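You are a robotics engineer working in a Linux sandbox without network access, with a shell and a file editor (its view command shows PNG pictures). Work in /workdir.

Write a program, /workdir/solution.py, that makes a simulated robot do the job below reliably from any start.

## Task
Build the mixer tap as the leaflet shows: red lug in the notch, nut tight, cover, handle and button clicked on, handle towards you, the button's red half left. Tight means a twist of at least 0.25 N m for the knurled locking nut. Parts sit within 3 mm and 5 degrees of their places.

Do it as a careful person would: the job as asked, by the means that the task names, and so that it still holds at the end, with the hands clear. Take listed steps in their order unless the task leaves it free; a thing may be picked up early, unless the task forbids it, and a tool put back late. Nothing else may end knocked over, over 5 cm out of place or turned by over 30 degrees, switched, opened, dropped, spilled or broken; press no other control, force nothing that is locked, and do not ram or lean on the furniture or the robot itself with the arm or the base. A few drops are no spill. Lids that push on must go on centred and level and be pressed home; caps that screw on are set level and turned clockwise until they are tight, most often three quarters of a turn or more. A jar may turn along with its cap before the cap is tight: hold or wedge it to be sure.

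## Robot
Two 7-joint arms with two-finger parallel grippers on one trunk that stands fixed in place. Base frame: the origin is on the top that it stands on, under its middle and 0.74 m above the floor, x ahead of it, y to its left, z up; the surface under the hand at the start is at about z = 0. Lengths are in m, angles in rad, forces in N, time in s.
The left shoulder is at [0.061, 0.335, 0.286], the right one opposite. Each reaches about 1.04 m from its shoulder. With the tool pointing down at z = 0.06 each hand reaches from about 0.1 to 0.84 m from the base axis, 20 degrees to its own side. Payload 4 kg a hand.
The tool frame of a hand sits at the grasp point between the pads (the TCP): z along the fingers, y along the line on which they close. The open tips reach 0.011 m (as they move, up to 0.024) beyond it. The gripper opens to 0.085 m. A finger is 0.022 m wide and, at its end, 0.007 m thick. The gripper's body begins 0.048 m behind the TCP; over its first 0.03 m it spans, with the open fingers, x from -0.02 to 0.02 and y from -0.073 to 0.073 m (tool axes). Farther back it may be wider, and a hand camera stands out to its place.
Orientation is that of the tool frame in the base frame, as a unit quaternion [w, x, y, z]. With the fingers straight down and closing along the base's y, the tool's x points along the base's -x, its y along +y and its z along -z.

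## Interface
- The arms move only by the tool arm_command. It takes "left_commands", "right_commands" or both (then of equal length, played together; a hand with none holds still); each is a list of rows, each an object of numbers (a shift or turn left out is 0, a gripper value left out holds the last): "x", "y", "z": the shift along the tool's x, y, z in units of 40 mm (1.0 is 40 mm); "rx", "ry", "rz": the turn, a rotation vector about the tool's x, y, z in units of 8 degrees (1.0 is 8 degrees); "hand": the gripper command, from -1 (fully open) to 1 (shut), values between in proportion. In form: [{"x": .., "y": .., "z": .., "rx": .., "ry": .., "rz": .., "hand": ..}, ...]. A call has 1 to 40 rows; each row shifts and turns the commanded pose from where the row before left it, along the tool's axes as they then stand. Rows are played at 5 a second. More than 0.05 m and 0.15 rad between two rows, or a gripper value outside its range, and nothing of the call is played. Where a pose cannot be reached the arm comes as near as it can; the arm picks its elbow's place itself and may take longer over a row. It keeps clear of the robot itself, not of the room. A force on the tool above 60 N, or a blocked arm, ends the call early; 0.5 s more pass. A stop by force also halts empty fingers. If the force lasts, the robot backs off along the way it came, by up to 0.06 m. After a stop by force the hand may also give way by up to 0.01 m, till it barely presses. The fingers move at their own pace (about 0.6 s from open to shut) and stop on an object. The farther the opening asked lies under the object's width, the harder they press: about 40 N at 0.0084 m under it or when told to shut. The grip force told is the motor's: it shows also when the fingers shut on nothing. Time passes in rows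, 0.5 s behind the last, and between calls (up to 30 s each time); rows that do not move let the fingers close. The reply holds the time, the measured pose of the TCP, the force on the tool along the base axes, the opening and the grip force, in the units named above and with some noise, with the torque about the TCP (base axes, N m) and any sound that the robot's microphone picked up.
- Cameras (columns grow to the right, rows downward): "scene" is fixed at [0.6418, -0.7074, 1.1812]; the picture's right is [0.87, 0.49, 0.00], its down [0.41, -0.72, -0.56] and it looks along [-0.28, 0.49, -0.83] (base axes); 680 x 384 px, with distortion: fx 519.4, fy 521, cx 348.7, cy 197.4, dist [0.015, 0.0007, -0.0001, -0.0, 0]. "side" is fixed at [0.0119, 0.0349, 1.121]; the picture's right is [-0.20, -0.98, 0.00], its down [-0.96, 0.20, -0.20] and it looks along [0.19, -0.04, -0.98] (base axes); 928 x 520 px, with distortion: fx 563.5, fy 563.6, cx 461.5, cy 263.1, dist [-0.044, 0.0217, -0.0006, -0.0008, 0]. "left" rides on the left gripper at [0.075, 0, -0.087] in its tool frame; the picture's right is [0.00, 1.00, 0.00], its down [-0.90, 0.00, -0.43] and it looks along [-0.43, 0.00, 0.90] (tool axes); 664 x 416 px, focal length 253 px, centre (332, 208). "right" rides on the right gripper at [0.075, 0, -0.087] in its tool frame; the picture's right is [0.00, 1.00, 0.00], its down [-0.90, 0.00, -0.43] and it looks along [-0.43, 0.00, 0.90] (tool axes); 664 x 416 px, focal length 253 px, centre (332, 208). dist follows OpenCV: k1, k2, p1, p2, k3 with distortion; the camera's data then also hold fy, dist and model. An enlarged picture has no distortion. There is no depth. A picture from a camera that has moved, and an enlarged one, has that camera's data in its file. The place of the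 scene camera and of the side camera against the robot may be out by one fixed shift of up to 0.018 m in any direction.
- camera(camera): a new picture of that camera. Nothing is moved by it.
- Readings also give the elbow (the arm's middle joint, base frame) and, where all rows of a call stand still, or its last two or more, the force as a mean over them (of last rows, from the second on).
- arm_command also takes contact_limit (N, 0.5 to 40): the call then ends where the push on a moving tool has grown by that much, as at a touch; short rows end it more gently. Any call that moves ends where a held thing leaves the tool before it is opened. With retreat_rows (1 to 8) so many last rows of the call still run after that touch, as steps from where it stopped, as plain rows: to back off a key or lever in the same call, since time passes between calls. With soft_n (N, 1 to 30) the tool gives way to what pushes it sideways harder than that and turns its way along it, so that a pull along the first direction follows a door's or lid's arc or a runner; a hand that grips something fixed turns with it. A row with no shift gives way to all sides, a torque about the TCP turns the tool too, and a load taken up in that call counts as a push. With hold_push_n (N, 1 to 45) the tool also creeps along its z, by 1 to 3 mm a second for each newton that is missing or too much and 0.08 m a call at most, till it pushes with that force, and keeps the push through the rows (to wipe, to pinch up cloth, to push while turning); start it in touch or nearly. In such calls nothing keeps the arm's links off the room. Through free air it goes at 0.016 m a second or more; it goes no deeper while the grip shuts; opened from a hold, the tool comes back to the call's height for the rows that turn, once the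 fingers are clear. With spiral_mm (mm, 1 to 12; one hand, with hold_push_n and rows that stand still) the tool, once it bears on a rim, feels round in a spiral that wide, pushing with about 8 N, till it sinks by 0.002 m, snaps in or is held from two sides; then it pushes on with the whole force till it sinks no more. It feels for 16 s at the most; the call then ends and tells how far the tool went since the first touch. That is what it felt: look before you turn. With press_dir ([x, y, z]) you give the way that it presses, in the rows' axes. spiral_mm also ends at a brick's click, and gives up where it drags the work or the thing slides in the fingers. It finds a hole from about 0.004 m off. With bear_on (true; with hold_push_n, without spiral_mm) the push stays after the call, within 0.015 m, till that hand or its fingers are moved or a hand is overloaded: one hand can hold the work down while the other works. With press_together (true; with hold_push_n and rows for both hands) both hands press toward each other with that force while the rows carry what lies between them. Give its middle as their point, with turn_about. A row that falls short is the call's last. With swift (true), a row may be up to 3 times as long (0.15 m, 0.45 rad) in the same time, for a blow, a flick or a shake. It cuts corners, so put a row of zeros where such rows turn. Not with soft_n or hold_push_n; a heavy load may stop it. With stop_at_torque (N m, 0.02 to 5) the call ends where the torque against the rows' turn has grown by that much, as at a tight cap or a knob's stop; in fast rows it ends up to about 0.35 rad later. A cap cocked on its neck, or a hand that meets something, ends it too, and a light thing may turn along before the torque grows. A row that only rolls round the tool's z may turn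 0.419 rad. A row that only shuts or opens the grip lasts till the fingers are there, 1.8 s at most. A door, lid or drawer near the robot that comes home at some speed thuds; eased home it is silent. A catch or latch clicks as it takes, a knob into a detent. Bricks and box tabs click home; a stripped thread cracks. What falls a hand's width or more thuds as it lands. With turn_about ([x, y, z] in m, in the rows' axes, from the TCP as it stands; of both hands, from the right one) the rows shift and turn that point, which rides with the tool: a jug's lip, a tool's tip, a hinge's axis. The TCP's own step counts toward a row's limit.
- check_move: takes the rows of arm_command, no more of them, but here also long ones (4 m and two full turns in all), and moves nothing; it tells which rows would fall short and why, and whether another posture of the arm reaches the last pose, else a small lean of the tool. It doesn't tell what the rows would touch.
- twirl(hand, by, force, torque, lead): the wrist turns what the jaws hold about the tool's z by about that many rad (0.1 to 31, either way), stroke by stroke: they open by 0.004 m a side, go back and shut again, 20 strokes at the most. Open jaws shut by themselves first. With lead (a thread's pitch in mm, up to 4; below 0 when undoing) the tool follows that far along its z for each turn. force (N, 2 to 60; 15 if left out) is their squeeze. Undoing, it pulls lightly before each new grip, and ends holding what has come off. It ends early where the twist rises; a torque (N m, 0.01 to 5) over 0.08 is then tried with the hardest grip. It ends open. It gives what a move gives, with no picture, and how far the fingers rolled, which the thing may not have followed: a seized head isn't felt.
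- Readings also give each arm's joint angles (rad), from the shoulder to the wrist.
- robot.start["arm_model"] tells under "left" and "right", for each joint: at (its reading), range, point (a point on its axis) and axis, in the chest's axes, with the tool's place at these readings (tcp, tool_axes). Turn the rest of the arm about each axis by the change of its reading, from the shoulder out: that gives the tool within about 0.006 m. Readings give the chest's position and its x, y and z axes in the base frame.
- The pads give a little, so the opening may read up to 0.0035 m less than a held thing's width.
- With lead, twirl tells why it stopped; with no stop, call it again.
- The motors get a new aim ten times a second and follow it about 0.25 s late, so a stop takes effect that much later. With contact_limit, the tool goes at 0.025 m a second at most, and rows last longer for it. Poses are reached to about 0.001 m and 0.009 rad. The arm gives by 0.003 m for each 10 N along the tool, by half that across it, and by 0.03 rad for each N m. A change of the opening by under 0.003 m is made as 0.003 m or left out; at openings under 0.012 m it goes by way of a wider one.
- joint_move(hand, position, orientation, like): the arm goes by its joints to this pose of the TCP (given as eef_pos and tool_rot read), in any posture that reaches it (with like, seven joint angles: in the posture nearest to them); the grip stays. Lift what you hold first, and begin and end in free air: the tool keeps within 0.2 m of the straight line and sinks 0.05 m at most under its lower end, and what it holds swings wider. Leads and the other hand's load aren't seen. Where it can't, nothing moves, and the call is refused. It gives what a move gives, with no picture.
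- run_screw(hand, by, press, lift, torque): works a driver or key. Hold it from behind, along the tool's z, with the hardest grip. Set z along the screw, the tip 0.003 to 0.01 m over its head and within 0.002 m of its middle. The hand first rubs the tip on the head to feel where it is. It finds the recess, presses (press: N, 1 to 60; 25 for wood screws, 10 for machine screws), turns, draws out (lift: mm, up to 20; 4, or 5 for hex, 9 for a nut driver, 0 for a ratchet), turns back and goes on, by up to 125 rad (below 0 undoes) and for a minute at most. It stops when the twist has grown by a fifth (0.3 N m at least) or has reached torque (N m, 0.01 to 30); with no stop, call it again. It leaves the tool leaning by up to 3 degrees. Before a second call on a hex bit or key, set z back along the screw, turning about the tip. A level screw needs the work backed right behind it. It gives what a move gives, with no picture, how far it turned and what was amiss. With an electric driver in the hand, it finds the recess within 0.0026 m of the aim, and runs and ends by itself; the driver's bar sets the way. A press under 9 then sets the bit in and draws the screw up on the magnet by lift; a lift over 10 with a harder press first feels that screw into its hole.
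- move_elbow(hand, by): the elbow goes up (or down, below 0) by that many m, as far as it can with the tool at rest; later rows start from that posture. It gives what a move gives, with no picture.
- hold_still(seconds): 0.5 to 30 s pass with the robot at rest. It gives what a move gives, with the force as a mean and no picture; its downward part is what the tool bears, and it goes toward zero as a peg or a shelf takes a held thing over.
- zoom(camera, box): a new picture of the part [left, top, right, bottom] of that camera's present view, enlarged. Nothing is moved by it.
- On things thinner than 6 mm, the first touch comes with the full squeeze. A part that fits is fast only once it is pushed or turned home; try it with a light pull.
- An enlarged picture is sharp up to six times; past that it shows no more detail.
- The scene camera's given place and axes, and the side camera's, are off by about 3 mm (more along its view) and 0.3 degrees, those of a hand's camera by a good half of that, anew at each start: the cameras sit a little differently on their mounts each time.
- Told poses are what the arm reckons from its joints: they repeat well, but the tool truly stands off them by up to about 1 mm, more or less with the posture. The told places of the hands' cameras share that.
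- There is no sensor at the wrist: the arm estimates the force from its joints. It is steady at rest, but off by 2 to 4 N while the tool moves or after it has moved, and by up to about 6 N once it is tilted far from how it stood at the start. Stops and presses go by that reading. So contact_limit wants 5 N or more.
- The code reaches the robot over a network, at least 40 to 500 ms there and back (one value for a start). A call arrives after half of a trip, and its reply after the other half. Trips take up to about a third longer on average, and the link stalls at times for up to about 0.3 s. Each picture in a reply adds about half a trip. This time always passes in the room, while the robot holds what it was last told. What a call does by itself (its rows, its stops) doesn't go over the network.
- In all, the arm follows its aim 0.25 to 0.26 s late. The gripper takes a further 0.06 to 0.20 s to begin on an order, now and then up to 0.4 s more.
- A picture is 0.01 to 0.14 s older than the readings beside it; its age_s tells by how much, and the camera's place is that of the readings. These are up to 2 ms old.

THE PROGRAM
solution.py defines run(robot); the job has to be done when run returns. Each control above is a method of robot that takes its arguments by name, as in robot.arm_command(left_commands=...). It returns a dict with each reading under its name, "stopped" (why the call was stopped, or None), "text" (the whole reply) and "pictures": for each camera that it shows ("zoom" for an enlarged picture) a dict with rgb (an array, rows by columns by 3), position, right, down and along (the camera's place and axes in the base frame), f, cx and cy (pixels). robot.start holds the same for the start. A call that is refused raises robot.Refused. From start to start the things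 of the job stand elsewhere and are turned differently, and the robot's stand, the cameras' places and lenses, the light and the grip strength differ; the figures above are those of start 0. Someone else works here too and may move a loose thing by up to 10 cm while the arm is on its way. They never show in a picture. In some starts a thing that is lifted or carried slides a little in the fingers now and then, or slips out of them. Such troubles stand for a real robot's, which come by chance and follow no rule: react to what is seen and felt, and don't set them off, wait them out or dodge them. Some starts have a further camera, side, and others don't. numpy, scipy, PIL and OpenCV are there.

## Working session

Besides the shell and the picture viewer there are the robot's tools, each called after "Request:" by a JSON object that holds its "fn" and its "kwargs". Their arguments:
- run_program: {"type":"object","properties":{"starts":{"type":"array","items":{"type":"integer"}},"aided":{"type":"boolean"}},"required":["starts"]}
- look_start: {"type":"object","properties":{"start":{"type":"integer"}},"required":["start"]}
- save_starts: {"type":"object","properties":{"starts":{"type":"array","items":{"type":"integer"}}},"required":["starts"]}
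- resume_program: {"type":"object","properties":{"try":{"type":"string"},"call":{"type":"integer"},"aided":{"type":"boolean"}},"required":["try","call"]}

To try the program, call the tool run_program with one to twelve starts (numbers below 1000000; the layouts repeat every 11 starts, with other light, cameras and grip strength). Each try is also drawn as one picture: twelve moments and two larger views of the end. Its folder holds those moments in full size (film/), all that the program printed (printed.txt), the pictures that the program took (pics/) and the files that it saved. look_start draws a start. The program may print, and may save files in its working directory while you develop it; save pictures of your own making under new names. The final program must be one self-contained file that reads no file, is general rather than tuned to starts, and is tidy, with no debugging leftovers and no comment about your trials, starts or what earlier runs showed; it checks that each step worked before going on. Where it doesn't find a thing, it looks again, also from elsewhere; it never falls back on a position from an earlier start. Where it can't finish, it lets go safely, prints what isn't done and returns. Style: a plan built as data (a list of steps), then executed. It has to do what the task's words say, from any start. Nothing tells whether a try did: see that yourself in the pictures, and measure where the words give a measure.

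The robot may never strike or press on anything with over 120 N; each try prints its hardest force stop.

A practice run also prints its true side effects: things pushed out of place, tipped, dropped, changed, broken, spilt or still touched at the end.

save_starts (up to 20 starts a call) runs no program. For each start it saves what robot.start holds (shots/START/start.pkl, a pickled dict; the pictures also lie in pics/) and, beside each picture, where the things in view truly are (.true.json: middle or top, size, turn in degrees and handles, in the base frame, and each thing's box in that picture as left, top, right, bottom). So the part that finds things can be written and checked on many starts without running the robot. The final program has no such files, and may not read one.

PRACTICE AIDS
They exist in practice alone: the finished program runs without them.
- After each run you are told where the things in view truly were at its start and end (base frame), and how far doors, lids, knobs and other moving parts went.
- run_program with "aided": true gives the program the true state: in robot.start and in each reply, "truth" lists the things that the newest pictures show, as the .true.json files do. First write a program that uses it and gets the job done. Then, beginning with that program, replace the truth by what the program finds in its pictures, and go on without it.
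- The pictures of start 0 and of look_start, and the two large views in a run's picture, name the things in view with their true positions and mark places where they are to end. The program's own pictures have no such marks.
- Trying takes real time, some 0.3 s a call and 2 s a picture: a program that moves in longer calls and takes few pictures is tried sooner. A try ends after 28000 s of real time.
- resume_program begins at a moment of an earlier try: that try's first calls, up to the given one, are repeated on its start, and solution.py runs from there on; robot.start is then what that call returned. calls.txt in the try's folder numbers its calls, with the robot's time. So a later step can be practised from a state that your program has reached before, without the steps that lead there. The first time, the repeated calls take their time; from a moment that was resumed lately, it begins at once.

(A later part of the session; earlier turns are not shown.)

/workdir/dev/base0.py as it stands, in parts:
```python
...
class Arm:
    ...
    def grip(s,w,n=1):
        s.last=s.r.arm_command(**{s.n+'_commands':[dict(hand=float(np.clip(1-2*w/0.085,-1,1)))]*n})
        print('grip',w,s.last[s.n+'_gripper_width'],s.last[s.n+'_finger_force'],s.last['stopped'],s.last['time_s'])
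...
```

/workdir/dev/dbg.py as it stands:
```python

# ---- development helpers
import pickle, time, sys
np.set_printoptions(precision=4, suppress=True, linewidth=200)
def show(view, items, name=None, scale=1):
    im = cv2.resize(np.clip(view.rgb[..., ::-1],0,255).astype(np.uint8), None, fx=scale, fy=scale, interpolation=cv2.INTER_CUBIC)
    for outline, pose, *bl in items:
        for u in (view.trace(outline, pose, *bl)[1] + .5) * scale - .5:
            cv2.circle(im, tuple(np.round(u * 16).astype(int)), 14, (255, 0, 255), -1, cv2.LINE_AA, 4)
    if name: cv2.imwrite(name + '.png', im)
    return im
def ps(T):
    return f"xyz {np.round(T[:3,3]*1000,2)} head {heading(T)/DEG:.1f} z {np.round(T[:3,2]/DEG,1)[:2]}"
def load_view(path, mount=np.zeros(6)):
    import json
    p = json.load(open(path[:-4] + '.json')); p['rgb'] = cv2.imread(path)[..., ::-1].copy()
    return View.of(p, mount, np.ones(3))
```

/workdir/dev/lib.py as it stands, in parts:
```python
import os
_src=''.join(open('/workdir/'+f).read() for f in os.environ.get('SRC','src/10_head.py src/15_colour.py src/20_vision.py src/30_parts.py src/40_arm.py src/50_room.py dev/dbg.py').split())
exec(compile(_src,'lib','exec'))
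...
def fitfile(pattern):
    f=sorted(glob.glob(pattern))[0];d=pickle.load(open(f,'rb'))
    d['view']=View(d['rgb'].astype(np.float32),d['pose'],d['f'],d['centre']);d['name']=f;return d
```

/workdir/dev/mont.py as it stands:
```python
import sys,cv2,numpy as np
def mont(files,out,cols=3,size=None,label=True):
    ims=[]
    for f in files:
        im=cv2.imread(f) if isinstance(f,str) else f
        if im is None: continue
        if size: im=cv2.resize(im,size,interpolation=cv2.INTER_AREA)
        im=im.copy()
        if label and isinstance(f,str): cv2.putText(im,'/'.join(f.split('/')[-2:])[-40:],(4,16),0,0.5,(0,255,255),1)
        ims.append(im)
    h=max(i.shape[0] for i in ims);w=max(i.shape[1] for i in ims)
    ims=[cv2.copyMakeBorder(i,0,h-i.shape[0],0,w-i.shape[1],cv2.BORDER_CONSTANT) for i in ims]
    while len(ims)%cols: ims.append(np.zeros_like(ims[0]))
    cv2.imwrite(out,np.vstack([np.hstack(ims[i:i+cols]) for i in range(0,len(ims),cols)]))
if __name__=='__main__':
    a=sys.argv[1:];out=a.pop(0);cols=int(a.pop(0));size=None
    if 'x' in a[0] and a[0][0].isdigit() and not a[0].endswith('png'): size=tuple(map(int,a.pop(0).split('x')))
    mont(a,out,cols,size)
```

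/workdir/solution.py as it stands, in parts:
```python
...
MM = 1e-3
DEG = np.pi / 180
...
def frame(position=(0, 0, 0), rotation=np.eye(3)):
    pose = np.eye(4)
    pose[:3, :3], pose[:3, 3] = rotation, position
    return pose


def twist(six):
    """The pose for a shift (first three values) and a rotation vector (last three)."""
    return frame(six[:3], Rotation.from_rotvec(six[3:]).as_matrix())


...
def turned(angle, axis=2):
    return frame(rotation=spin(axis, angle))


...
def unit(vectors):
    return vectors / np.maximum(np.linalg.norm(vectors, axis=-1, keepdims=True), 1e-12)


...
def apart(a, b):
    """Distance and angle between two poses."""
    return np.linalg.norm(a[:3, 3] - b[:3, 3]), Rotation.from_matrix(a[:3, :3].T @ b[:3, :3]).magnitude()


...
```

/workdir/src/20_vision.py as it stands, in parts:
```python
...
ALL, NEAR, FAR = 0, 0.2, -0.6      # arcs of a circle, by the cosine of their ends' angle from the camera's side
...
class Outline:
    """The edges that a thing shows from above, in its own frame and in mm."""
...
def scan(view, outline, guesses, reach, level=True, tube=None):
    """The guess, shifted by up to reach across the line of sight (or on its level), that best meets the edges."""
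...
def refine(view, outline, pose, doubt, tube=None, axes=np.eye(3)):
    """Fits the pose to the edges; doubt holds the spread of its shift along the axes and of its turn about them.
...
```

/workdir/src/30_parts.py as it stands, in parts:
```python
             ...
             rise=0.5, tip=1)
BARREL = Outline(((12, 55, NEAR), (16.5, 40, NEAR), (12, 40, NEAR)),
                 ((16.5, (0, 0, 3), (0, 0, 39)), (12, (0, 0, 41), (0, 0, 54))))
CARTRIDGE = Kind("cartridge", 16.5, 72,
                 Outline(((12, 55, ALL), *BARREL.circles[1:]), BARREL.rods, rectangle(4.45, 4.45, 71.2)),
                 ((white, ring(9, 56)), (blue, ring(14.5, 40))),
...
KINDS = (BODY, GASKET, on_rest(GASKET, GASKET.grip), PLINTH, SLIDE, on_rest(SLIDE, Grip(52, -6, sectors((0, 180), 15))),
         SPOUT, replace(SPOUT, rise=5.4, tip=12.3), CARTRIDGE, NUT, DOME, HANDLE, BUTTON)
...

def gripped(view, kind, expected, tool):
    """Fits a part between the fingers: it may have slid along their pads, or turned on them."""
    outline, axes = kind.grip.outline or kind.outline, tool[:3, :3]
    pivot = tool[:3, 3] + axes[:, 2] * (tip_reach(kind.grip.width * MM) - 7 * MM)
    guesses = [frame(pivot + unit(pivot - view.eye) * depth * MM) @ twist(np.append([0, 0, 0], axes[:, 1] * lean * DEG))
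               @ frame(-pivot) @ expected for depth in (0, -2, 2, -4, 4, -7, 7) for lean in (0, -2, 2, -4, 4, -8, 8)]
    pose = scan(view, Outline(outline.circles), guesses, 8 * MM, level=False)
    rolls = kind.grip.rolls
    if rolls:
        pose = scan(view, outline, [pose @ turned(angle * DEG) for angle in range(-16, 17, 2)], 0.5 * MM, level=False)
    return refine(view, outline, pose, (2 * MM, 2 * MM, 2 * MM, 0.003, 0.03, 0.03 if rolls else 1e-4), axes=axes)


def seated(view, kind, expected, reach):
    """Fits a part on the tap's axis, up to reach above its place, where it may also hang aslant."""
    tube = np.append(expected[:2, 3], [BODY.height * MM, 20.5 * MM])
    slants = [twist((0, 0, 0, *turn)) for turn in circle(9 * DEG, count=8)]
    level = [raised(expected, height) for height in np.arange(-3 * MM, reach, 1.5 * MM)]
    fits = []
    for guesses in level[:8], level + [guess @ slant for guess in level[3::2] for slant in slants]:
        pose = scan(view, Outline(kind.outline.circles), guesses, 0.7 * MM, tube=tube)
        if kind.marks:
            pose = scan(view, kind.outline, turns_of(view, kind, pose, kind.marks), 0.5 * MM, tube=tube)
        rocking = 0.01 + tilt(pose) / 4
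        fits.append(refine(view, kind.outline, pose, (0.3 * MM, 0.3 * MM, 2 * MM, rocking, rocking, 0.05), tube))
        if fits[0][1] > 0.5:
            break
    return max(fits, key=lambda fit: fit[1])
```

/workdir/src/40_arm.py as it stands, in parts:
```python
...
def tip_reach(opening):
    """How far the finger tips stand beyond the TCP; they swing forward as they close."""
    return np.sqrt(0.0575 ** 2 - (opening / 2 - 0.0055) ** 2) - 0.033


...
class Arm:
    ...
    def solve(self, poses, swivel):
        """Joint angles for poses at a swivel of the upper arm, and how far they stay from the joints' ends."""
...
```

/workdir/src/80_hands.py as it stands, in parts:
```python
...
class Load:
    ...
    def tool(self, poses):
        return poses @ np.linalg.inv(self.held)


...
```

View /workdir/my/m.png

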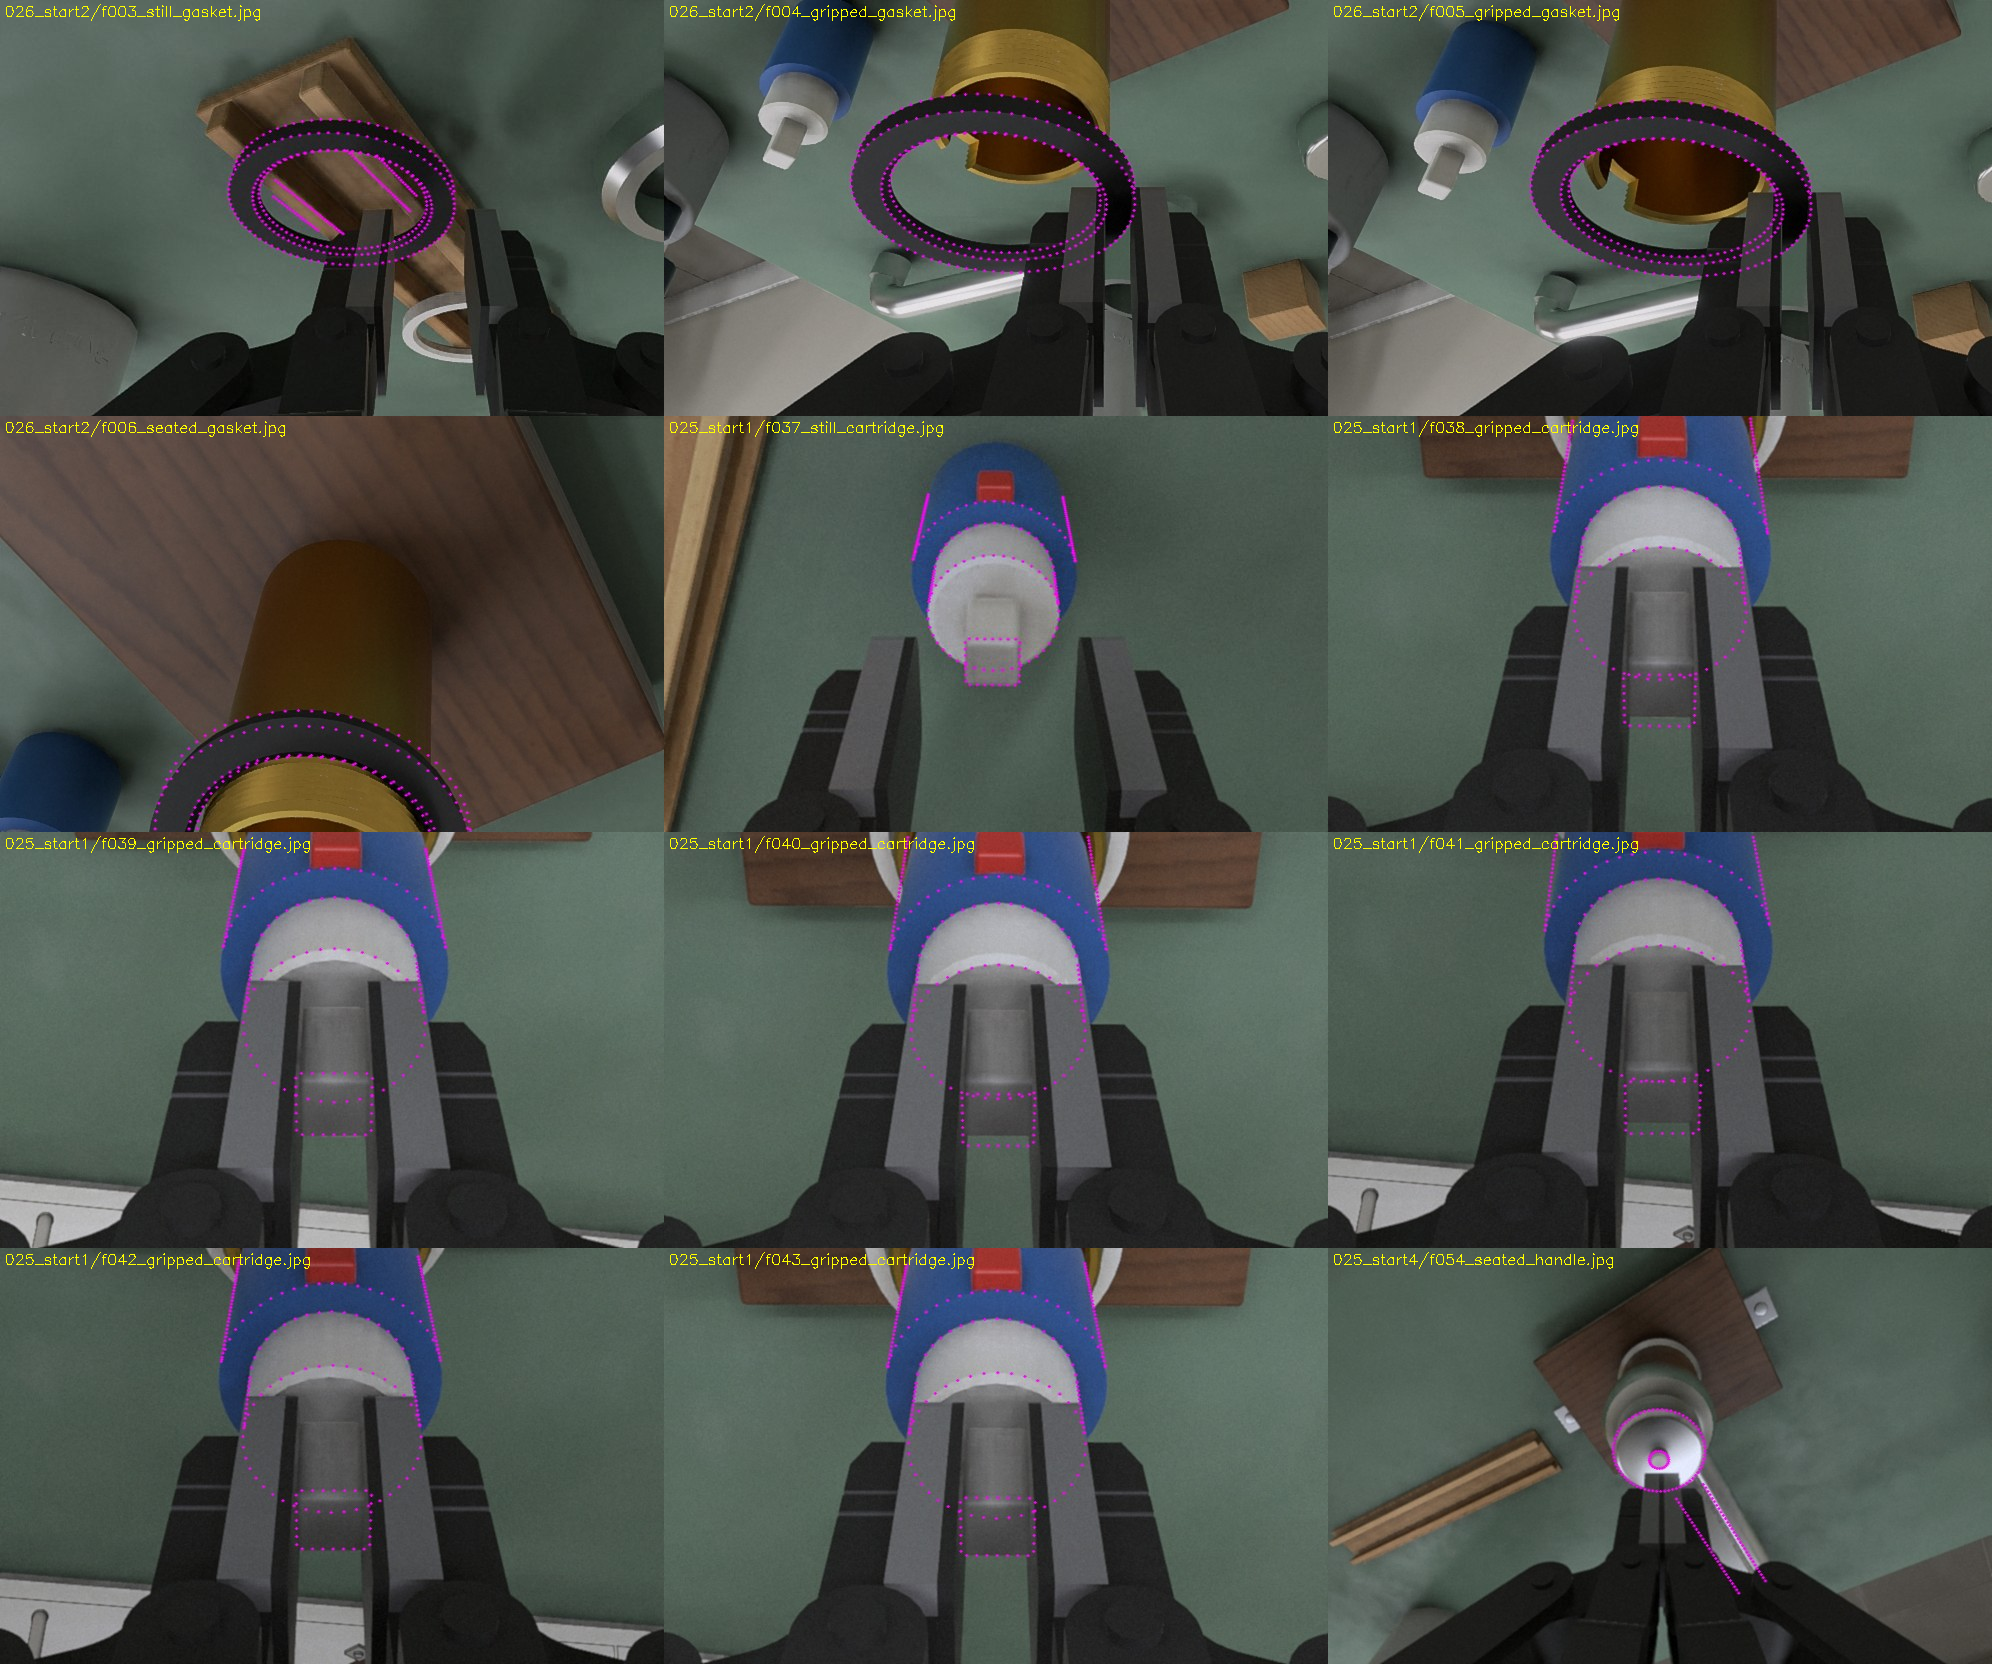

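```bash
cd /workdir; cat dev/t13.py; python3 - <<'E'
p='src/30_parts.py';s=open(p).read()
a=s.index('def gripped');b=s.index('def seated')
s=s[:a]+'''def gripped(view, kind, expected, tool):
    """Fits a part between the fingers: it may have slid along their pads, or turned on them."""
    outline, axes, rolls = kind.grip.outline or kind.outline, tool[:3, :3], kind.grip.rolls
    pivot = tool[:3, 3] + axes[:, 2] * (tip_reach(kind.grip.width * MM) - 7 * MM)
    doubt, fits = (2 * MM, 2 * MM, 2 * MM, 0.003, 0.03, 0.03 if rolls else 1e-4), []
    for lean in 0, -3, 3, -7, 7, -12, 12:
        tipped = twist(np.append([0, 0, 0], axes[:, 1] * lean * DEG)) @ frame(-pivot) @ expected
        guesses = [frame(pivot + unit(pivot - view.eye) * depth * MM) @ tipped for depth in (0, -2, 2, -4, 4, -7, 7)]
        pose = scan(view, replace(outline, lines=()), guesses, 8 * MM, level=False)
        if rolls:
            pose = scan(view, outline, [pose @ turned(angle * DEG) for angle in range(-16, 17, 2)], 0.5 * MM, level=False)
        fits.append(refine(view, outline, pose, doubt, axes=axes))
    fits.append(refine(view, outline, expected, doubt, axes=axes))
    return max(fits, key=lambda fit: fit[1] - 0.6 * apart(fit[0], expected)[1])


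'''+s[b:]
s=s.replace("BARREL = Outline(((12, 55, NEAR), (16.5, 40, NEAR), (12, 40, NEAR)),","BARREL = Outline(((12, 54.6, NEAR), (10.8, 55.8, NEAR), (16.5, 40, NEAR), (12, 40, NEAR)),")
s=s.replace("Outline(((12, 55, ALL), *BARREL.circles[1:]), BARREL.rods","Outline(((12, 55, ALL), *BARREL.circles[2:]), BARREL.rods")
open(p,'w').write(s)
E
cat > dev/t13.py <<'E'
import sys,glob,pickle,time
sys.path.insert(0,'/workdir/dev')
from lib import *
from mont import mont
ims=[]
for f in sorted(sum([glob.glob(g) for g in sys.argv[1:]],[])):
    d=fitfile(f);k=KINDS[d['kind']];t=time.time()
    P,q=gripped(d['view'],k,d['guess'],d['tool']);H=np.linalg.solve(d['tool'],P);H0=np.linalg.solve(d['tool'],d['fit'])
    print(f[-42:-4],f"q {q:.2f} (was {d['q']:.2f}) d {np.round((P[:3,3]-d['guess'][:3,3])*1000,1)} {apart(P,d['guess'])[1]/DEG:.1f} | vs old {apart(P,d['fit'])[0]*1000:.1f} {apart(P,d['fit'])[1]/DEG:.1f} | in hand {np.round(H[:3,3]*1000,1)} {np.round(H[:2,2]/DEG,1)} {time.time()-t:.1f}s")
    ims.append(show(d['view'],[(k.grip.outline or k.outline,P)]))
mont(ims[:12],'/workdir/my/m.png',3)
E
python3 dev/t13.py 'runs/02[1-9]*/f*gripped_cart*.pkl'; python3 dev/t13.py 'runs/02[1-9]*/f*gripped_[hbnd]*.pkl' 'runs/02[4-9]*/f*gripped_[gps]*.pkl' | sort -t_ -k4
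```

```text
exec(open('/workdir/dev/lib.py').read())
from mont import mont
ims=[]
for f in sorted(sum([glob.glob(p) for p in sys.argv[1:]],[])):
    d=fitfile(f);v=d['view'];k=KINDS[d['kind']];t=time.time()
    P,q=gripped(v,k,d['guess'],d['tool']);L=lambda X:np.linalg.solve(d['tool'],X)
    print(f[5:],f'q {q:.2f}',np.round((L(P)-L(d['guess']))[:3,3]*1000,1),np.round(Rotation.from_matrix(L(P)[:3,:3]@L(d['guess'])[:3,:3].T).as_rotvec()/DEG,1),f'{time.time()-t:.1f}s')
    ims.append(show(v,[(k.grip.outline or k.outline,P)]))
mont(ims[:12],'my/m.png',3)
runs/024_start3/f010_gripped_cartridge q 0.69 (was 0.74) d [-0.8 -0.6  0.1] 0.2 | vs old 0.2 0.2 | in hand [ 1.3 -0.6 81.1] [-0.2 -0. ] 0.4s
runs/025_start1/f038_gripped_cartridge q 0.63 (was 0.42) d [-0.5 -0.3 -0.8] 0.6 | vs old 4.6 6.6 | in hand [ 0.4 -0.2 82.2] [-0.7  0. ] 0.4s
runs/025_start1/f039_gripped_cartridge q 0.63 (was 0.67) d [ 4.4 -0.1  1.7] 6.2 | vs old 0.9 0.8 | in hand [-0.1 -0.2 83.3] [-1. -0.] 0.4s
runs/025_start1/f040_gripped_cartridge q 0.66 (was 0.41) d [-0.9  0.1  0.1] 0.8 | vs old 4.3 6.1 | in hand [ 0.6 -0.1 82.3] [-1.  0.] 0.4s
runs/025_start1/f041_gripped_cartridge q 0.62 (was 0.46) d [-1.2  0.5  2.7] 4.4 | vs old 4.9 6.7 | in hand [ 2.1 -0.4 81.3] [-2.1  0.6] 0.4s
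runs/025_start1/f042_gripped_cartridge q 0.61 (was 0.66) d [4.5 0.3 0.4] 6.0 | vs old 0.5 0.6 | in hand [ 2.5 -0.8 82.2] [-2.8  0.6] 0.4s
runs/025_start1/f043_gripped_cartridge q 0.67 (was 0.68) d [-0.4  0.5 -0.4] 1.2 | vs old 0.8 0.7 | in hand [ 2.6 -0.2 82.2] [-3.3  0.3] 0.3s
runs/025_start4/f038_gripped_cartridge q 0.71 (was 0.68) d [1.2 0.7 1.8] 0.5 | vs old 0.9 0.3 | in hand [-24.8   0.4  78.1] [23.8  0.2] 0.2s
runs/025_start1/f063_gripped_button q 0.68 (was 0.68) d [-0.4  0.6 -0.7] 0.3 | vs old 0.0 0.0 | in hand [-0.6 -0.1 26. ] [-0.5  0.1] 0.5s
runs/024_start3/f029_gripped_button q 0.74 (was 0.74) d [-0.2  0.6 -0.4] 0.3 | vs old 0.0 0.0 | in hand [-0.2  0.1 25.8] [-0.2  0.2] 0.5s
runs/025_start4/f057_gripped_button q 0.83 (was 0.82) d [1.  0.  0.4] 0.4 | vs old 0.1 0.5 | in hand [-2.8 -1.  28.4] [16.1  0. ] 0.5s
runs/025_start1/f052_gripped_dome q 0.74 (was 0.73) d [-0.8  0.2  0.6] 0.3 | vs old 0.3 0.1 | in hand [ 0.4 -0.1 24.5] [-16.  -0.] 0.3s
runs/024_start3/f018_gripped_dome q 0.84 (was 0.84) d [-0.1 -0.5 -0. ] 0.4 | vs old 0.0 0.0 | in hand [-0.6 -0.7 22.2] [ 0.4 -0.2] 0.3s
runs/025_start4/f047_gripped_dome q 0.86 (was 0.85) d [ 0.1 -0.5  0.5] 0.1 | vs old 0.0 0.0 | in hand [-0.7 -0.2 22.5] [8. 0.] 0.3s
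runs/025_start1/f014_gripped_gasket q 0.63 (was 0.62) d [ 0.2 -0.2  0.4] 0.4 | vs old 0.0 0.0 | in hand [ -0.6 -22.4  24.1] [0.6 0.2] 0.4s
runs/025_start4/f014_gripped_gasket q 0.71 (was 0.71) d [-1.2  0.7  0.3] 0.3 | vs old 0.0 0.0 | in hand [ -0.1 -23.4  23.9] [ 0.3 -0.1] 0.4s
runs/026_start2/f004_gripped_gasket q 0.72 (was 0.73) d [-1.   2.7  0. ] 0.4 | vs old 0.0 0.0 | in hand [  8.1 -25.2  26. ] [-23.    0.2] 0.5s
runs/026_start2/f005_gripped_gasket q 0.76 (was 0.76) d [-0.4  0.2 -0.1] 0.2 | vs old 0.0 0.0 | in hand [  8.1 -25.6  26.2] [-23.2   0.3] 0.5s
runs/025_start4/f052_gripped_handle q 0.65 (was 0.58) d [ 1.  -0.5 -1.4] 1.6 | vs old 0.0 1.3 | in hand [ 1.3  0.4 27.3] [-1.8 -0. ] 0.5s
runs/025_start1/f058_gripped_handle q 0.66 (was 0.66) d [ 0.4 -0.3  0. ] 0.2 | vs old 0.0 0.0 | in hand [ 4.2 -1.  28.4] [-19.6  -0.1] 0.5s
runs/024_start3/f023_gripped_handle q 0.72 (was 0.71) d [ 0.1  0.1 -0.3] 0.0 | vs old 0.0 0.0 | in hand [-3.1 -1.7 30.6] [8.1 0.1] 0.5s
runs/025_start1/f057_gripped_handle q 0.72 (was 0.72) d [-1.8 -1.3  0.8] 1.6 | vs old 0.0 0.0 | in hand [ 4.4 -0.7 28.3] [-19.5  -0.2] 0.5s
runs/024_start3/f022_gripped_handle q 0.73 (was 0.73) d [-0.6  1.6 -2.5] 1.9 | vs old 0.0 0.0 | in hand [-3.  -1.5 30.3] [8.1 0. ] 0.5s
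runs/025_start1/f047_gripped_nut q 0.58 (was 0.59) d [-0.5 -0.2 -0.3] 0.0 | vs old 0.0 0.0 | in hand [ 0.3  0.3 24.5] [-0.1  0. ] 0.4s
runs/025_start4/f042_gripped_nut q 0.61 (was 0.58) d [ 1.2 -0.6 -0.1] 0.7 | vs old 0.2 0.2 | in hand [ 1.2  0.9 23.5] [0.6 0.1] 0.4s
runs/024_start3/f014_gripped_nut q 0.63 (was 0.62) d [-0.8  0.7  0.7] 0.2 | vs old 0.2 0.3 | in hand [-0.2 -1.  23.3] [-0.4  0. ] 0.4s
runs/025_start1/f018_gripped_plinth q 0.75 (was 0.75) d [-0.1  0.2  0.9] 0.1 | vs old 0.0 0.0 | in hand [ 0.3  0.3 21.6] [-8.  -0.1] 0.4s
runs/025_start4/f018_gripped_plinth q 0.86 (was 0.86) d [-0.4  0.1 -0.1] 0.2 | vs old 0.0 0.0 | in hand [ 0.8 -0.  21.6] [-8.1 -0. ] 0.4s
runs/025_start1/f034_gripped_slide q 0.73 (was 0.72) d [ 0.7 -0.1  0.3] 0.6 | vs old 0.1 0.1 | in hand [ 0.4  0.6 14.3] [-0.6 -0.4] 0.5s
runs/025_start1/f023_gripped_slide q 0.74 (was 0.74) d [0.7 0.4 0.6] 0.8 | vs old 0.0 0.0 | in hand [-0.1 -0.1 15.6] [-8.3  0.9] 0.5s
runs/025_start4/f023_gripped_slide q 0.77 (was 0.77) d [0.3 0.3 0.7] 0.3 | vs old 0.0 0.0 | in hand [ 0.6  0.5 14.4] [ 0.  -0.4] 0.5s
runs/025_start4/f034_gripped_slide q 0.79 (was 0.79) d [0.6 0.6 0.3] 0.6 | vs old 0.0 0.0 | in hand [-0.1 -0.6 15.6] [-8.   0.6] 0.5s
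runs/024_start3/f007_gripped_slide q 0.80 (was 0.80) d [-0.7  0.2  0.9] 0.6 | vs old 0.0 0.0 | in hand [-0.5 -0.3 13.5] [0.  0.7] 0.4s
runs/025_start4/f029_gripped_spout q 0.62 (was 0.62) d [-0.6 -0.1 -0.5] 0.2 | vs old 0.4 0.2 | in hand [-2.4  0.9 41.9] [ 0.8 -0.1] 0.3s
runs/025_start4/f028_gripped_spout q 0.64 (was 0.61) d [-1.7 -1.5 -0.5] 0.8 | vs old 0.1 0.0 | in hand [-1.7  1.  41.4] [ 0.7 -0. ] 0.3s
runs/025_start1/f028_gripped_spout q 0.72 (was 0.73) d [ 1.   0.5 -0.1] 0.9 | vs old 0.0 0.0 | in hand [-0.8 -0.3 40.6] [ 0.5 -0. ] 0.3s
runs/024_start3/f003_gripped_spout q 0.77 (was 0.76) d [0.6 1.7 0.3] 0.2 | vs old 0.3 0.2 | in hand [-0.9  1.2 40.1] [0.3 0. ] 0.3s
```

```bash
cd /workdir && ls && wc -l src/*.py && cat mk.sh build.sh && cat src/70_scout.py
```

```text
build.sh
dev
mk.sh
my
pics
runs
shots
solution.py
src
src_old1
src_old2
start0
  113 src/10_head.py
   64 src/15_colour.py
  192 src/20_vision.py
  264 src/30_parts.py
  216 src/40_arm.py
  115 src/50_room.py
   62 src/60_mover.py
  212 src/70_scout.py
  137 src/80_hands.py
  149 src/85_job.py
   54 src/90_plan.py
 1578 total
#!/bin/bash
# dev build; extra python lines as arguments
cd /workdir; cat src/[1-9]*.py dev/dbg.py dev/hooks.py > solution.py; for l in "$@"; do echo "$l" >> solution.py; done; python3 -m py_compile solution.py && rm -rf __pycache__; python3 -m pyflakes solution.py 2>/dev/null | head
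#!/bin/bash
# usage: build.sh files...  -> solution.py
cd /workdir; cat "$@" > solution.py; python3 -m py_compile solution.py && rm -rf __pycache__
# ---------------------------------------------------------------- knowing where things are

STATIONS = (((0.25, -0.14), 180), ((0.25, -0.14), 0), ((0.27, 0.26), 180), ((0.27, 0.26), 0))
MORE_STATIONS = (((0.2, 0.45), 0), ((0.12, 0.17), 0), ((0.12, -0.17), 0), ((0.25, -0.45), 0), ((0.25, 0.05), 90),
                 ((0.25, 0.05), -90), ((0.42, 0.45), 180), ((0.42, -0.35), 180), ((0.38, 0.05), 180),
                 ((0.0, 0.17), 90), ((0.0, -0.17), -90), ((0.1, 0.55), -90), ((0.1, -0.55), 90))
STATION_HEIGHT = 0.36


@dataclass(frozen=True, eq=False)
class Seat:
    """Where a part goes: the heights of its underside (mm) as it meets the tap and when home, and its turn."""
    kind: Kind
    meets: float
    home: float
    turn: float = 0
    press: float = 45       # the opening of the fingers when their tips press it down

    def on(self, tap):
        return raised(tap @ turned(self.turn * DEG), self.home * MM)


@dataclass(eq=False)
class Part:
    seat: Seat
    kind: Kind
    pose: np.ndarray = None         # None while it is held or lost
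    last_place: np.ndarray = None
    mounted: bool = False
    clicked: bool = False

    @property
    def name(self):
        return self.kind.name

    def lose(self, place):
        self.pose, self.last_place, self.mounted = None, place, False

    def pillars(self):
        if self.pose is None:
            return np.zeros((0, 8))
        ends = carried(self.pose, [(0, 0, 0), (0, 0, self.kind.height * MM)])
        radius = self.kind.radius * MM + np.linalg.norm(np.diff(ends[:, :2], axis=0)) / 2
        return np.vstack([pillar(ends.mean(0), radius, *np.sort(ends[:, 2])),
                          pillars_of(carried_balls(self.pose, self.kind.limb_balls))])


class Scout(Mover):
    """Finds the tap and the parts."""

    def __init__(self, robot, seats):
        super().__init__(robot)
        self.parts, self.tap = {seat: Part(seat, seat.kind) for seat in seats}, None

    def loose(self):
        return [part for part in self.parts.values() if not part.mounted]

    def pillars(self, but=None, stack=True):
        """The robot's frame, the tap and the parts; without the stack, only the limbs of what is mounted."""
        pillars = [self.frame_parts]
        if self.tap is not None:
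            pillars.append(pillar(self.tap[:3, 3], 3 * MM, 0, 0.03, heading(self.tap), (0.052, 0.072)))
            pillars += [pillar(self.tap[:3, 3], BODY.radius * MM, 0, BODY.height * MM)] * stack
        pillars += [part.pillars()[int(part.mounted and not stack):] for part in self.parts.values() if part is not but]
        return np.vstack(pillars)

    def look_down(self, place, yaw):
        """A view from above at a station, by whichever arm gets there best."""
        dx, dy, turn = grid((0, -0.04, 0.04), (0, -0.04, 0.04), np.array([0, -15, 15, -40, 40]) * DEG)
        poses = hands_down(np.column_stack([place[0] + dx, place[1] + dy, np.full(len(dx), STATION_HEIGHT)]),
                           yaw * DEG + turn)[:, None]
        arm = self.take(route for arm in self.arms for route in routes(
            arm, poses, hand_balls(FULL_OPENING), self.frame_parts, self.room, 10 * np.hypot(dx, dy) + 2 * np.abs(turn))).arm
        if arm.opening < FULL_OPENING - 5 * MM:
            arm.set_opening(FULL_OPENING)
        wide = arm.picture()
        self.room.add(wide)
        return View.from_above([wide] + arm.tiles())

    def search(self, stations, wanted, least=1):
        """Looks from one station after another, till the wanted parts are found; notes all loose parts that it sees."""
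        found, views = [], []
        for index, station in enumerate(stations):
            try:
                views.append(self.look_down(*station))
            except Setback:
                continue
            names = [part.name for part in self.loose()] + [BODY.name] * (self.tap is None)
            found += [each for each in sightings(views[-1], names) if not self.through_tap(each)]
            self.note(agreed(found, names), views)
            self.room.leave_out(self.pillars())
            if index + 1 >= least and self.tap is not None and all(part.pose is not None for part in wanted):
                return
        raise Missing("not found: " + (", ".join(part.name for part in wanted if part.pose is None) or BODY.name))

    def through_tap(self, sighting):
        return (self.tap is not None and sighting.kind is not BODY
                and sighting.miss(carried(self.tap, bar((0, 0, 0.06), (0, 0, 0.12)))) < 15 * MM)

    def note(self, seen, views):
        unseen = self.loose()
        for sighting in seen:
            if sighting.kind is BODY:
                self.tap = self.facing_robot(sighting.pose, views)
                continue
            part = min((part for part in unseen if part.name == sighting.kind.name),
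                       key=lambda part: 0.04 if part.pose is None else apart(part.pose, sighting.pose)[0])
            part.kind, part.pose = sighting.kind, sighting.pose
            unseen.remove(part)

    @staticmethod
    def facing_robot(pose, views):
        """The tap's frame, its x square to the block's long side and towards the robot: the side of the notch."""
        guesses = [pose @ turned(angle * DEG) for angle in range(0, 180, 2)]
        fits = [refine(view, BLOCK, scan(view, BLOCK, guesses, 5 * MM), (2 * MM, 2 * MM, MM, 1e-4, 1e-4, 0.05))
                for view in views]
        towards = np.arctan2(-pose[1, 3], -pose[0, 3])
        angle = towards + wrapped(heading(max(fits, key=lambda fit: fit[1])[0]) - towards, np.pi)
        return frame(pose[:3, 3] * [1, 1, 0], spin(2, angle))

    def survey(self):
        self.search(STATIONS + MORE_STATIONS, self.loose(), len(STATIONS))

    def find_again(self, part):
        place = part.last_place[:2]
        towards = np.arctan2(place[1], place[0]) / DEG
        others = sorted(STATIONS + MORE_STATIONS, key=lambda station: np.linalg.norm(station[0] - place))
        self.search([(place, towards), (place, towards + 180), *others], [part])

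    def measure_body(self):
        for arm in self.arms:
            self.calibrate(arm)
        self.tap[:3, 3] = np.mean([arm.tap[:3, 3] for arm in self.arms], axis=0)

    def calibrate(self, arm):
        """Looks at the body's rim from several sides, to learn how the camera sits and where the arm finds the tap."""
        tour = ((0, CARRY_HEIGHT), (0, 0.15), (55, 0.2), (110, 0.15), (110, 0.25))
        poses = np.array([[hand_down(self.tap[:3, 3] + UP * height, yaw + turn * DEG) for turn, height in tour]
                          for yaw in YAWS])
        route = self.take(routes(arm, poses, hand_balls(FULL_OPENING), self.pillars(), self.room))
        arm.mount, body, cameras, rims, blocks = np.zeros(6), self.tap, [], [], []
        for pose in route.poses:
            arm.move(pose)
            view = arm.zoom(carried(body, BODY.top)[0], 0.036)
            body, quality = sighted(view, BODY, body, 10 * MM)
            if quality > 0.35:
                cameras.append(view.pose)
                rims.append(np.linalg.solve(view.pose, body @ np.append(BODY.top, 1))[:3])
        if len(rims) < 4:
            raise Setback("the rim of the tap body isn't clear to see")
        rims, cameras = np.array(rims), np.array(cameras)

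        def misfit(guess):
            errors = (carried(cameras @ twist(guess[:6]), rims[:, None])[:, 0] - guess[6:]) / (0.002 * rims[:, 2:])
            return np.hstack([errors.ravel(), guess[:3] / (2 * MM), guess[3:6] / 0.003, (guess[8] - BODY.top[2]) / MM])

        fit = least_squares(misfit, np.append(np.zeros(6), self.tap[:3, 3] + BODY.top), x_scale=MM, loss="soft_l1")
        arm.mount, arm.tap = fit.x[:6], frame(fit.x[6:] - BODY.top, self.tap[:3, :3])

    def look_closely(self, arm, part):
        """Renews the part's pose from a close picture; tells whether it lies as it was thought to."""
        before, lay = part.pose, part.kind
        view = arm.zoom(carried(before, lay.top)[0], 0.1 if lay.limb else (lay.radius + 22) * MM)
        flat = before @ np.linalg.inv(lay.stance)
        best = max((lying(view, kind, flat @ kind.stance, 14 * MM) for kind in KINDS if kind.name == lay.name),
                   key=lambda each: each.score)
        if best.score < 0.3:
            part.lose(before[:3, 3])
            return False
        part.kind, part.pose = best.kind, best.pose
        if not lay.marks and abs(wrapped(heading(best.pose) - heading(before))) > np.pi / 2:
            part.pose = part.pose @ turned(np.pi)
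        distance, angle = apart(before, part.pose)
        return best.kind is lay and distance < 16 * MM and angle < 14 * DEG

    @staticmethod
    def still_there(arm, part):
        view = arm.zoom(carried(part.pose, part.kind.top)[0], (part.kind.radius + 22) * MM)
        return refine(view, part.kind.outline, part.pose, (MM, MM, MM, 0.01, 0.01, 0.01))[1] > 0.25

    def stand_over(self, tips, opening, bias=0.0):
        """Sets a hand upright on the tap's axis, with its finger tips at this height."""
        choices = []
        for arm in self.arms:
            tools = hands_down(arm.tap[:3, 3] + UP * (tips + tip_reach(opening)), YAWS)
            choices += routes(arm, np.stack([at_least(tools, CARRY_HEIGHT), tools], axis=1), hand_balls(opening),
                              self.pillars(stack=False), self.room, bias + 0.5 * (arm is not self.worker))
        route = self.take(choices)
        route.arm.set_opening(opening)
        route.arm.move(raised(route.poses[1], 0.02))
        route.arm.settle(route.poses[1])
        return route.arm

    def inspect(self, part):
        """Finds a part on the tap; returns by how much it stands above its seat (mm) and is turned from it (degrees)."""
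        seat, arm = part.seat, self.worker
        above = max(seat.home + seat.kind.height, BODY.height) * MM + 0.05
        self.rise(arm, above)
        for view_number in range(3):
            if view_number:
                arm = self.stand_over(above, FULL_OPENING, 3 * (np.abs(wrapped(YAWS - heading(arm.aim))) < 1))
            expected = seat.on(arm.tap)
            view = arm.zoom(carried(expected, seat.kind.top)[0], 0.09 if seat.kind.limb else 0.045)
            pose, quality = seated(view, seat.kind, expected, (seat.meets + 8 - seat.home) * MM)
            excess = (pose[2, 3] - expected[2, 3]) / MM
            if quality > 0.4 and excess > -2.8:
                part.pose = pose
                return excess, wrapped(heading(pose) - heading(expected)) / DEG * bool(seat.kind.marks)
        part.lose(self.tap[:3, 3])
        raise Setback(f"the {part.name} isn't on the tap")
```

```bash
cd /workdir && cat src/85_job.py src/90_plan.py
```

```text
# ---------------------------------------------------------------- building the tap

TIGHT, THREAD_PITCH, THREAD_START = 0.45, 1.5, 114
CLICK_FORCE = 38


class Job(Handler):
    """The steps of the plan; each may be called again after a setback."""

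    def offer(self, part):
        """Brings the part to just above where it meets the tap; returns its place there at height zero."""
        if self.load is None:
            self.fetch(part)
        load, seat = self.load, part.seat
        load.offers += 1
        turns = [seat.turn * DEG] if seat.kind.marks else YAWS
        route = self.take(self.ways_on(load.arm, part, load.held, turns))
        self.feel_hold()
        place = load.arm.tap @ turned(turns[route.choice])
        load.arm.move(raised(route.poses[1], 5 * MM), step=0.025)
        for _ in range(3):
            shift = self.look_at_load()
            load.arm.settle(load.tool(raised(place, (seat.meets + 5) * MM)))
            if shift < 2 * MM:
                break
        return place

    def lower(self, place, height, force, step=2 * MM):
        """Lowers the load to the height (mm) or till it meets this force; returns the height that it came to."""
        load = self.load
        load.arm.line(load.tool(raised(place, height * MM)), step=step, contact_limit=force)
        return (load.pose[2, 3] - place[2, 3]) / MM

    def enter(self, place, height, slack):
        """Lowers the load to within slack of the height (mm); where it bears on a rim, feels for the way in."""
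        load = self.load
        if self.lower(place, height - 2, 7) > height + slack:
            load.arm.feel_round(7)
            reached = load.pose[2, 3] - place[2, 3]
            if reached / MM > height + slack:
                raise Setback(f"the {load.part.name} doesn't go on")
            load.held = np.linalg.solve(load.arm.pose, raised(place, reached))

    def confirm(self, part, height=2.5, turn=3.5):
        excess, twisted = self.inspect(part)
        if excess > height or abs(twisted) > turn:
            raise Setback(f"the {part.name} sits {excess:.0f} mm high and {twisted:.0f} degrees round")

    def press(self, part, force):
        """Presses the part down with the finger tips, from where it was last seen."""
        seat = part.seat
        face = seat.kind.height * MM
        arm = self.stand_over(part.pose[2, 3] + face + seat.kind.radius * MM * tilt(part.pose) + 5 * MM, seat.press * MM)
        deepest = seat.home * MM + face + tip_reach(seat.press * MM) - 19 * MM
        arm.line(raised(arm.aim, max(deepest, LOWEST_TCP) - arm.aim[2, 3]), step=MM, contact_limit=force)

    def turn_home(self, part):
        """Looks at a mounted part and turns it to its heading; returns by how much it stands above its seat."""
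        excess, twisted = self.inspect(part)
        if abs(twisted) > 2:
            grip = part.seat.kind.grip
            arm = self.stand_over(part.pose[2, 3] + (grip.tips + 1) * MM, grip.opening)
            arm.set_opening(grip.width * MM - 2 * MM)
            arm.line(arm.aim @ turned(twisted * DEG))
            arm.set_opening(grip.opening)
            self.confirm(part, height=np.inf)
        return excess

    def tamp(self, part):
        """Presses down a ring that hangs on the tube. Below the fingers' reach, the next ring takes it along."""
        allowed = max(3, LOWEST_TCP / MM - 14 - part.seat.home - part.kind.height)
        if self.turn_home(part) > allowed:
            self.press(part, 15)
            self.confirm(part, allowed)

    def drop_on(self, part):
        """For the ring that is held by its wall: it is let go on the rim and slides down by itself."""
        if not part.mounted:
            self.lower(self.offer(part), part.seat.meets - 2.5, 6, MM)
            self.let_go(mounted=True)
        self.tamp(part)

    def slide_on(self, part):
        if not part.mounted:
            place, load, seat = self.offer(part), self.load, part.seat
            deepest = max(seat.home + (1.5 - load.grip.tips if load.grip.tips < 0 else -2),
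                          (LOWEST_TCP - load.tool(place)[2, 3]) / MM)
            self.enter(place, seat.meets - 7, 2)
            if deepest < seat.meets - 12:
                self.lower(place, deepest, 12, 4 * MM)
            self.let_go(mounted=True)
        self.tamp(part)

    def clear_below(self, spout):
        """Puts aside the parts that would be out of reach under the mounted spout."""
        limb = carried_balls(spout.seat.on(self.tap), spout.kind.limb_balls)
        if self.load:
            self.set_down(limb)
        for part in self.loose():
            if part is not spout and part.pose is None:
                self.find_again(part)
            if part is not spout and np.linalg.norm(limb[:, :2] - part.pose[:2, 3], axis=1).min() < 0.065:
                self.fetch(part)
                self.set_down(limb)

    def key_in(self, part):
        """For the cartridge: where its lug lands on the rim, it is tried a little to either side."""
        if not part.mounted:
            place, seat = self.offer(part), part.seat
            self.enter(place, seat.meets - 10, 3)
            for turn in (0, 4, -4, 8, -8):
                self.load.arm.move(self.load.tool(raised(place @ turned(turn * DEG), (seat.home + 12) * MM)), step=4 * MM)
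                if self.lower(place @ turned(turn * DEG), seat.home - 3, 8) < seat.home + 3.5:
                    break
            else:
                raise Setback("the lug doesn't find the notch")
            self.let_go(mounted=True)
        self.confirm(part)

    def screw_on(self, part):
        if not part.mounted:
            self.enter(self.offer(part), THREAD_START - 2, 5)
            self.let_go(mounted=True)
        excess, _ = self.inspect(part)
        arm = self.stand_over((part.seat.home + excess + NUT.grip.tips) * MM, NUT.grip.opening)
        stopped = arm.twirl(45, THREAD_PITCH, TIGHT)
        self.confirm(part, height=1.8)
        if "torque asked" not in (stopped or ""):
            raise Setback(f"the nut isn't tight: {stopped or 'it keeps turning'}")

    def click_on(self, part):
        seat, clicks = part.seat, sum(arm.clicks for arm in self.arms)
        if not part.mounted:
            self.enter(self.offer(part), seat.home, 4.5)
            self.let_go(mounted=True)
        self.turn_home(part)
        self.press(part, CLICK_FORCE)
        part.clicked |= sum(arm.clicks for arm in self.arms) > clicks
        self.confirm(part)
        if not part.clicked:
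            raise Setback(f"the {part.name} didn't click")

    def withdraw(self):
        if self.load:
            self.set_down()
        for arm in self.arms:
            self.rise(arm)


# ---------------------------------------------------------------- the plan

@dataclass(frozen=True)
class Step:
    goal: str
    action: object
    seat: Seat = None


SPOUT_SEAT = Seat(SPOUT, 118, 51.5)
PLAN = [
    Step("parts found", Job.survey),
    Step("tap body measured", Job.measure_body),
    Step("gasket on the body", Job.drop_on, Seat(GASKET, 118, 30)),
    Step("plinth ring on the gasket", Job.slide_on, Seat(PLINTH, 118, 34)),
    Step("lower slide ring on", Job.slide_on, Seat(SLIDE, 118, 47)),
    Step("room made for the spout", Job.clear_below, SPOUT_SEAT),
    Step("spout on", Job.slide_on, SPOUT_SEAT),
    Step("upper slide ring on", Job.slide_on, Seat(SLIDE, 118, 101.5)),
    Step("cartridge in, its red lug in the notch", Job.key_in, Seat(CARTRIDGE, 118, 80)),
    Step("nut tight", Job.screw_on, Seat(NUT, 140, 108)),
    Step("dome cover clicked on", Job.click_on, Seat(DOME, 135, 108, press=34)),
    Step("handle clicked on, towards the robot", Job.click_on, Seat(HANDLE, 152, 135.5, press=0)),
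    Step("button clicked on, red half left", Job.click_on, Seat(BUTTON, 165, 157.3, -90, press=0)),
    Step("hands clear", Job.withdraw),
]
ATTEMPTS = 6


def achieve(job, step):
    """Tries the step till its checks pass; tells whether they did."""
    setback = None
    for _ in range(ATTEMPTS):
        try:
            if setback:
                job.recover(setback)
            step.action(job, *([job.parts[step.seat]] if step.seat else []))
            return True
        except Setback as trouble:
            setback = trouble
            print(f"{step.goal}: {trouble}")
            if isinstance(trouble, Missing):
                break
    return False


def run(robot):
    job = Job(robot, [step.seat for step in PLAN if step.seat])
    for index, step in enumerate(PLAN):
        if not achieve(job, step):
            left = PLAN[index:-1] if achieve(job, PLAN[-1]) else PLAN[index:]
            print("Not done: " + "; ".join(step.goal for step in left))
            return
    print("The tap is built.")
```

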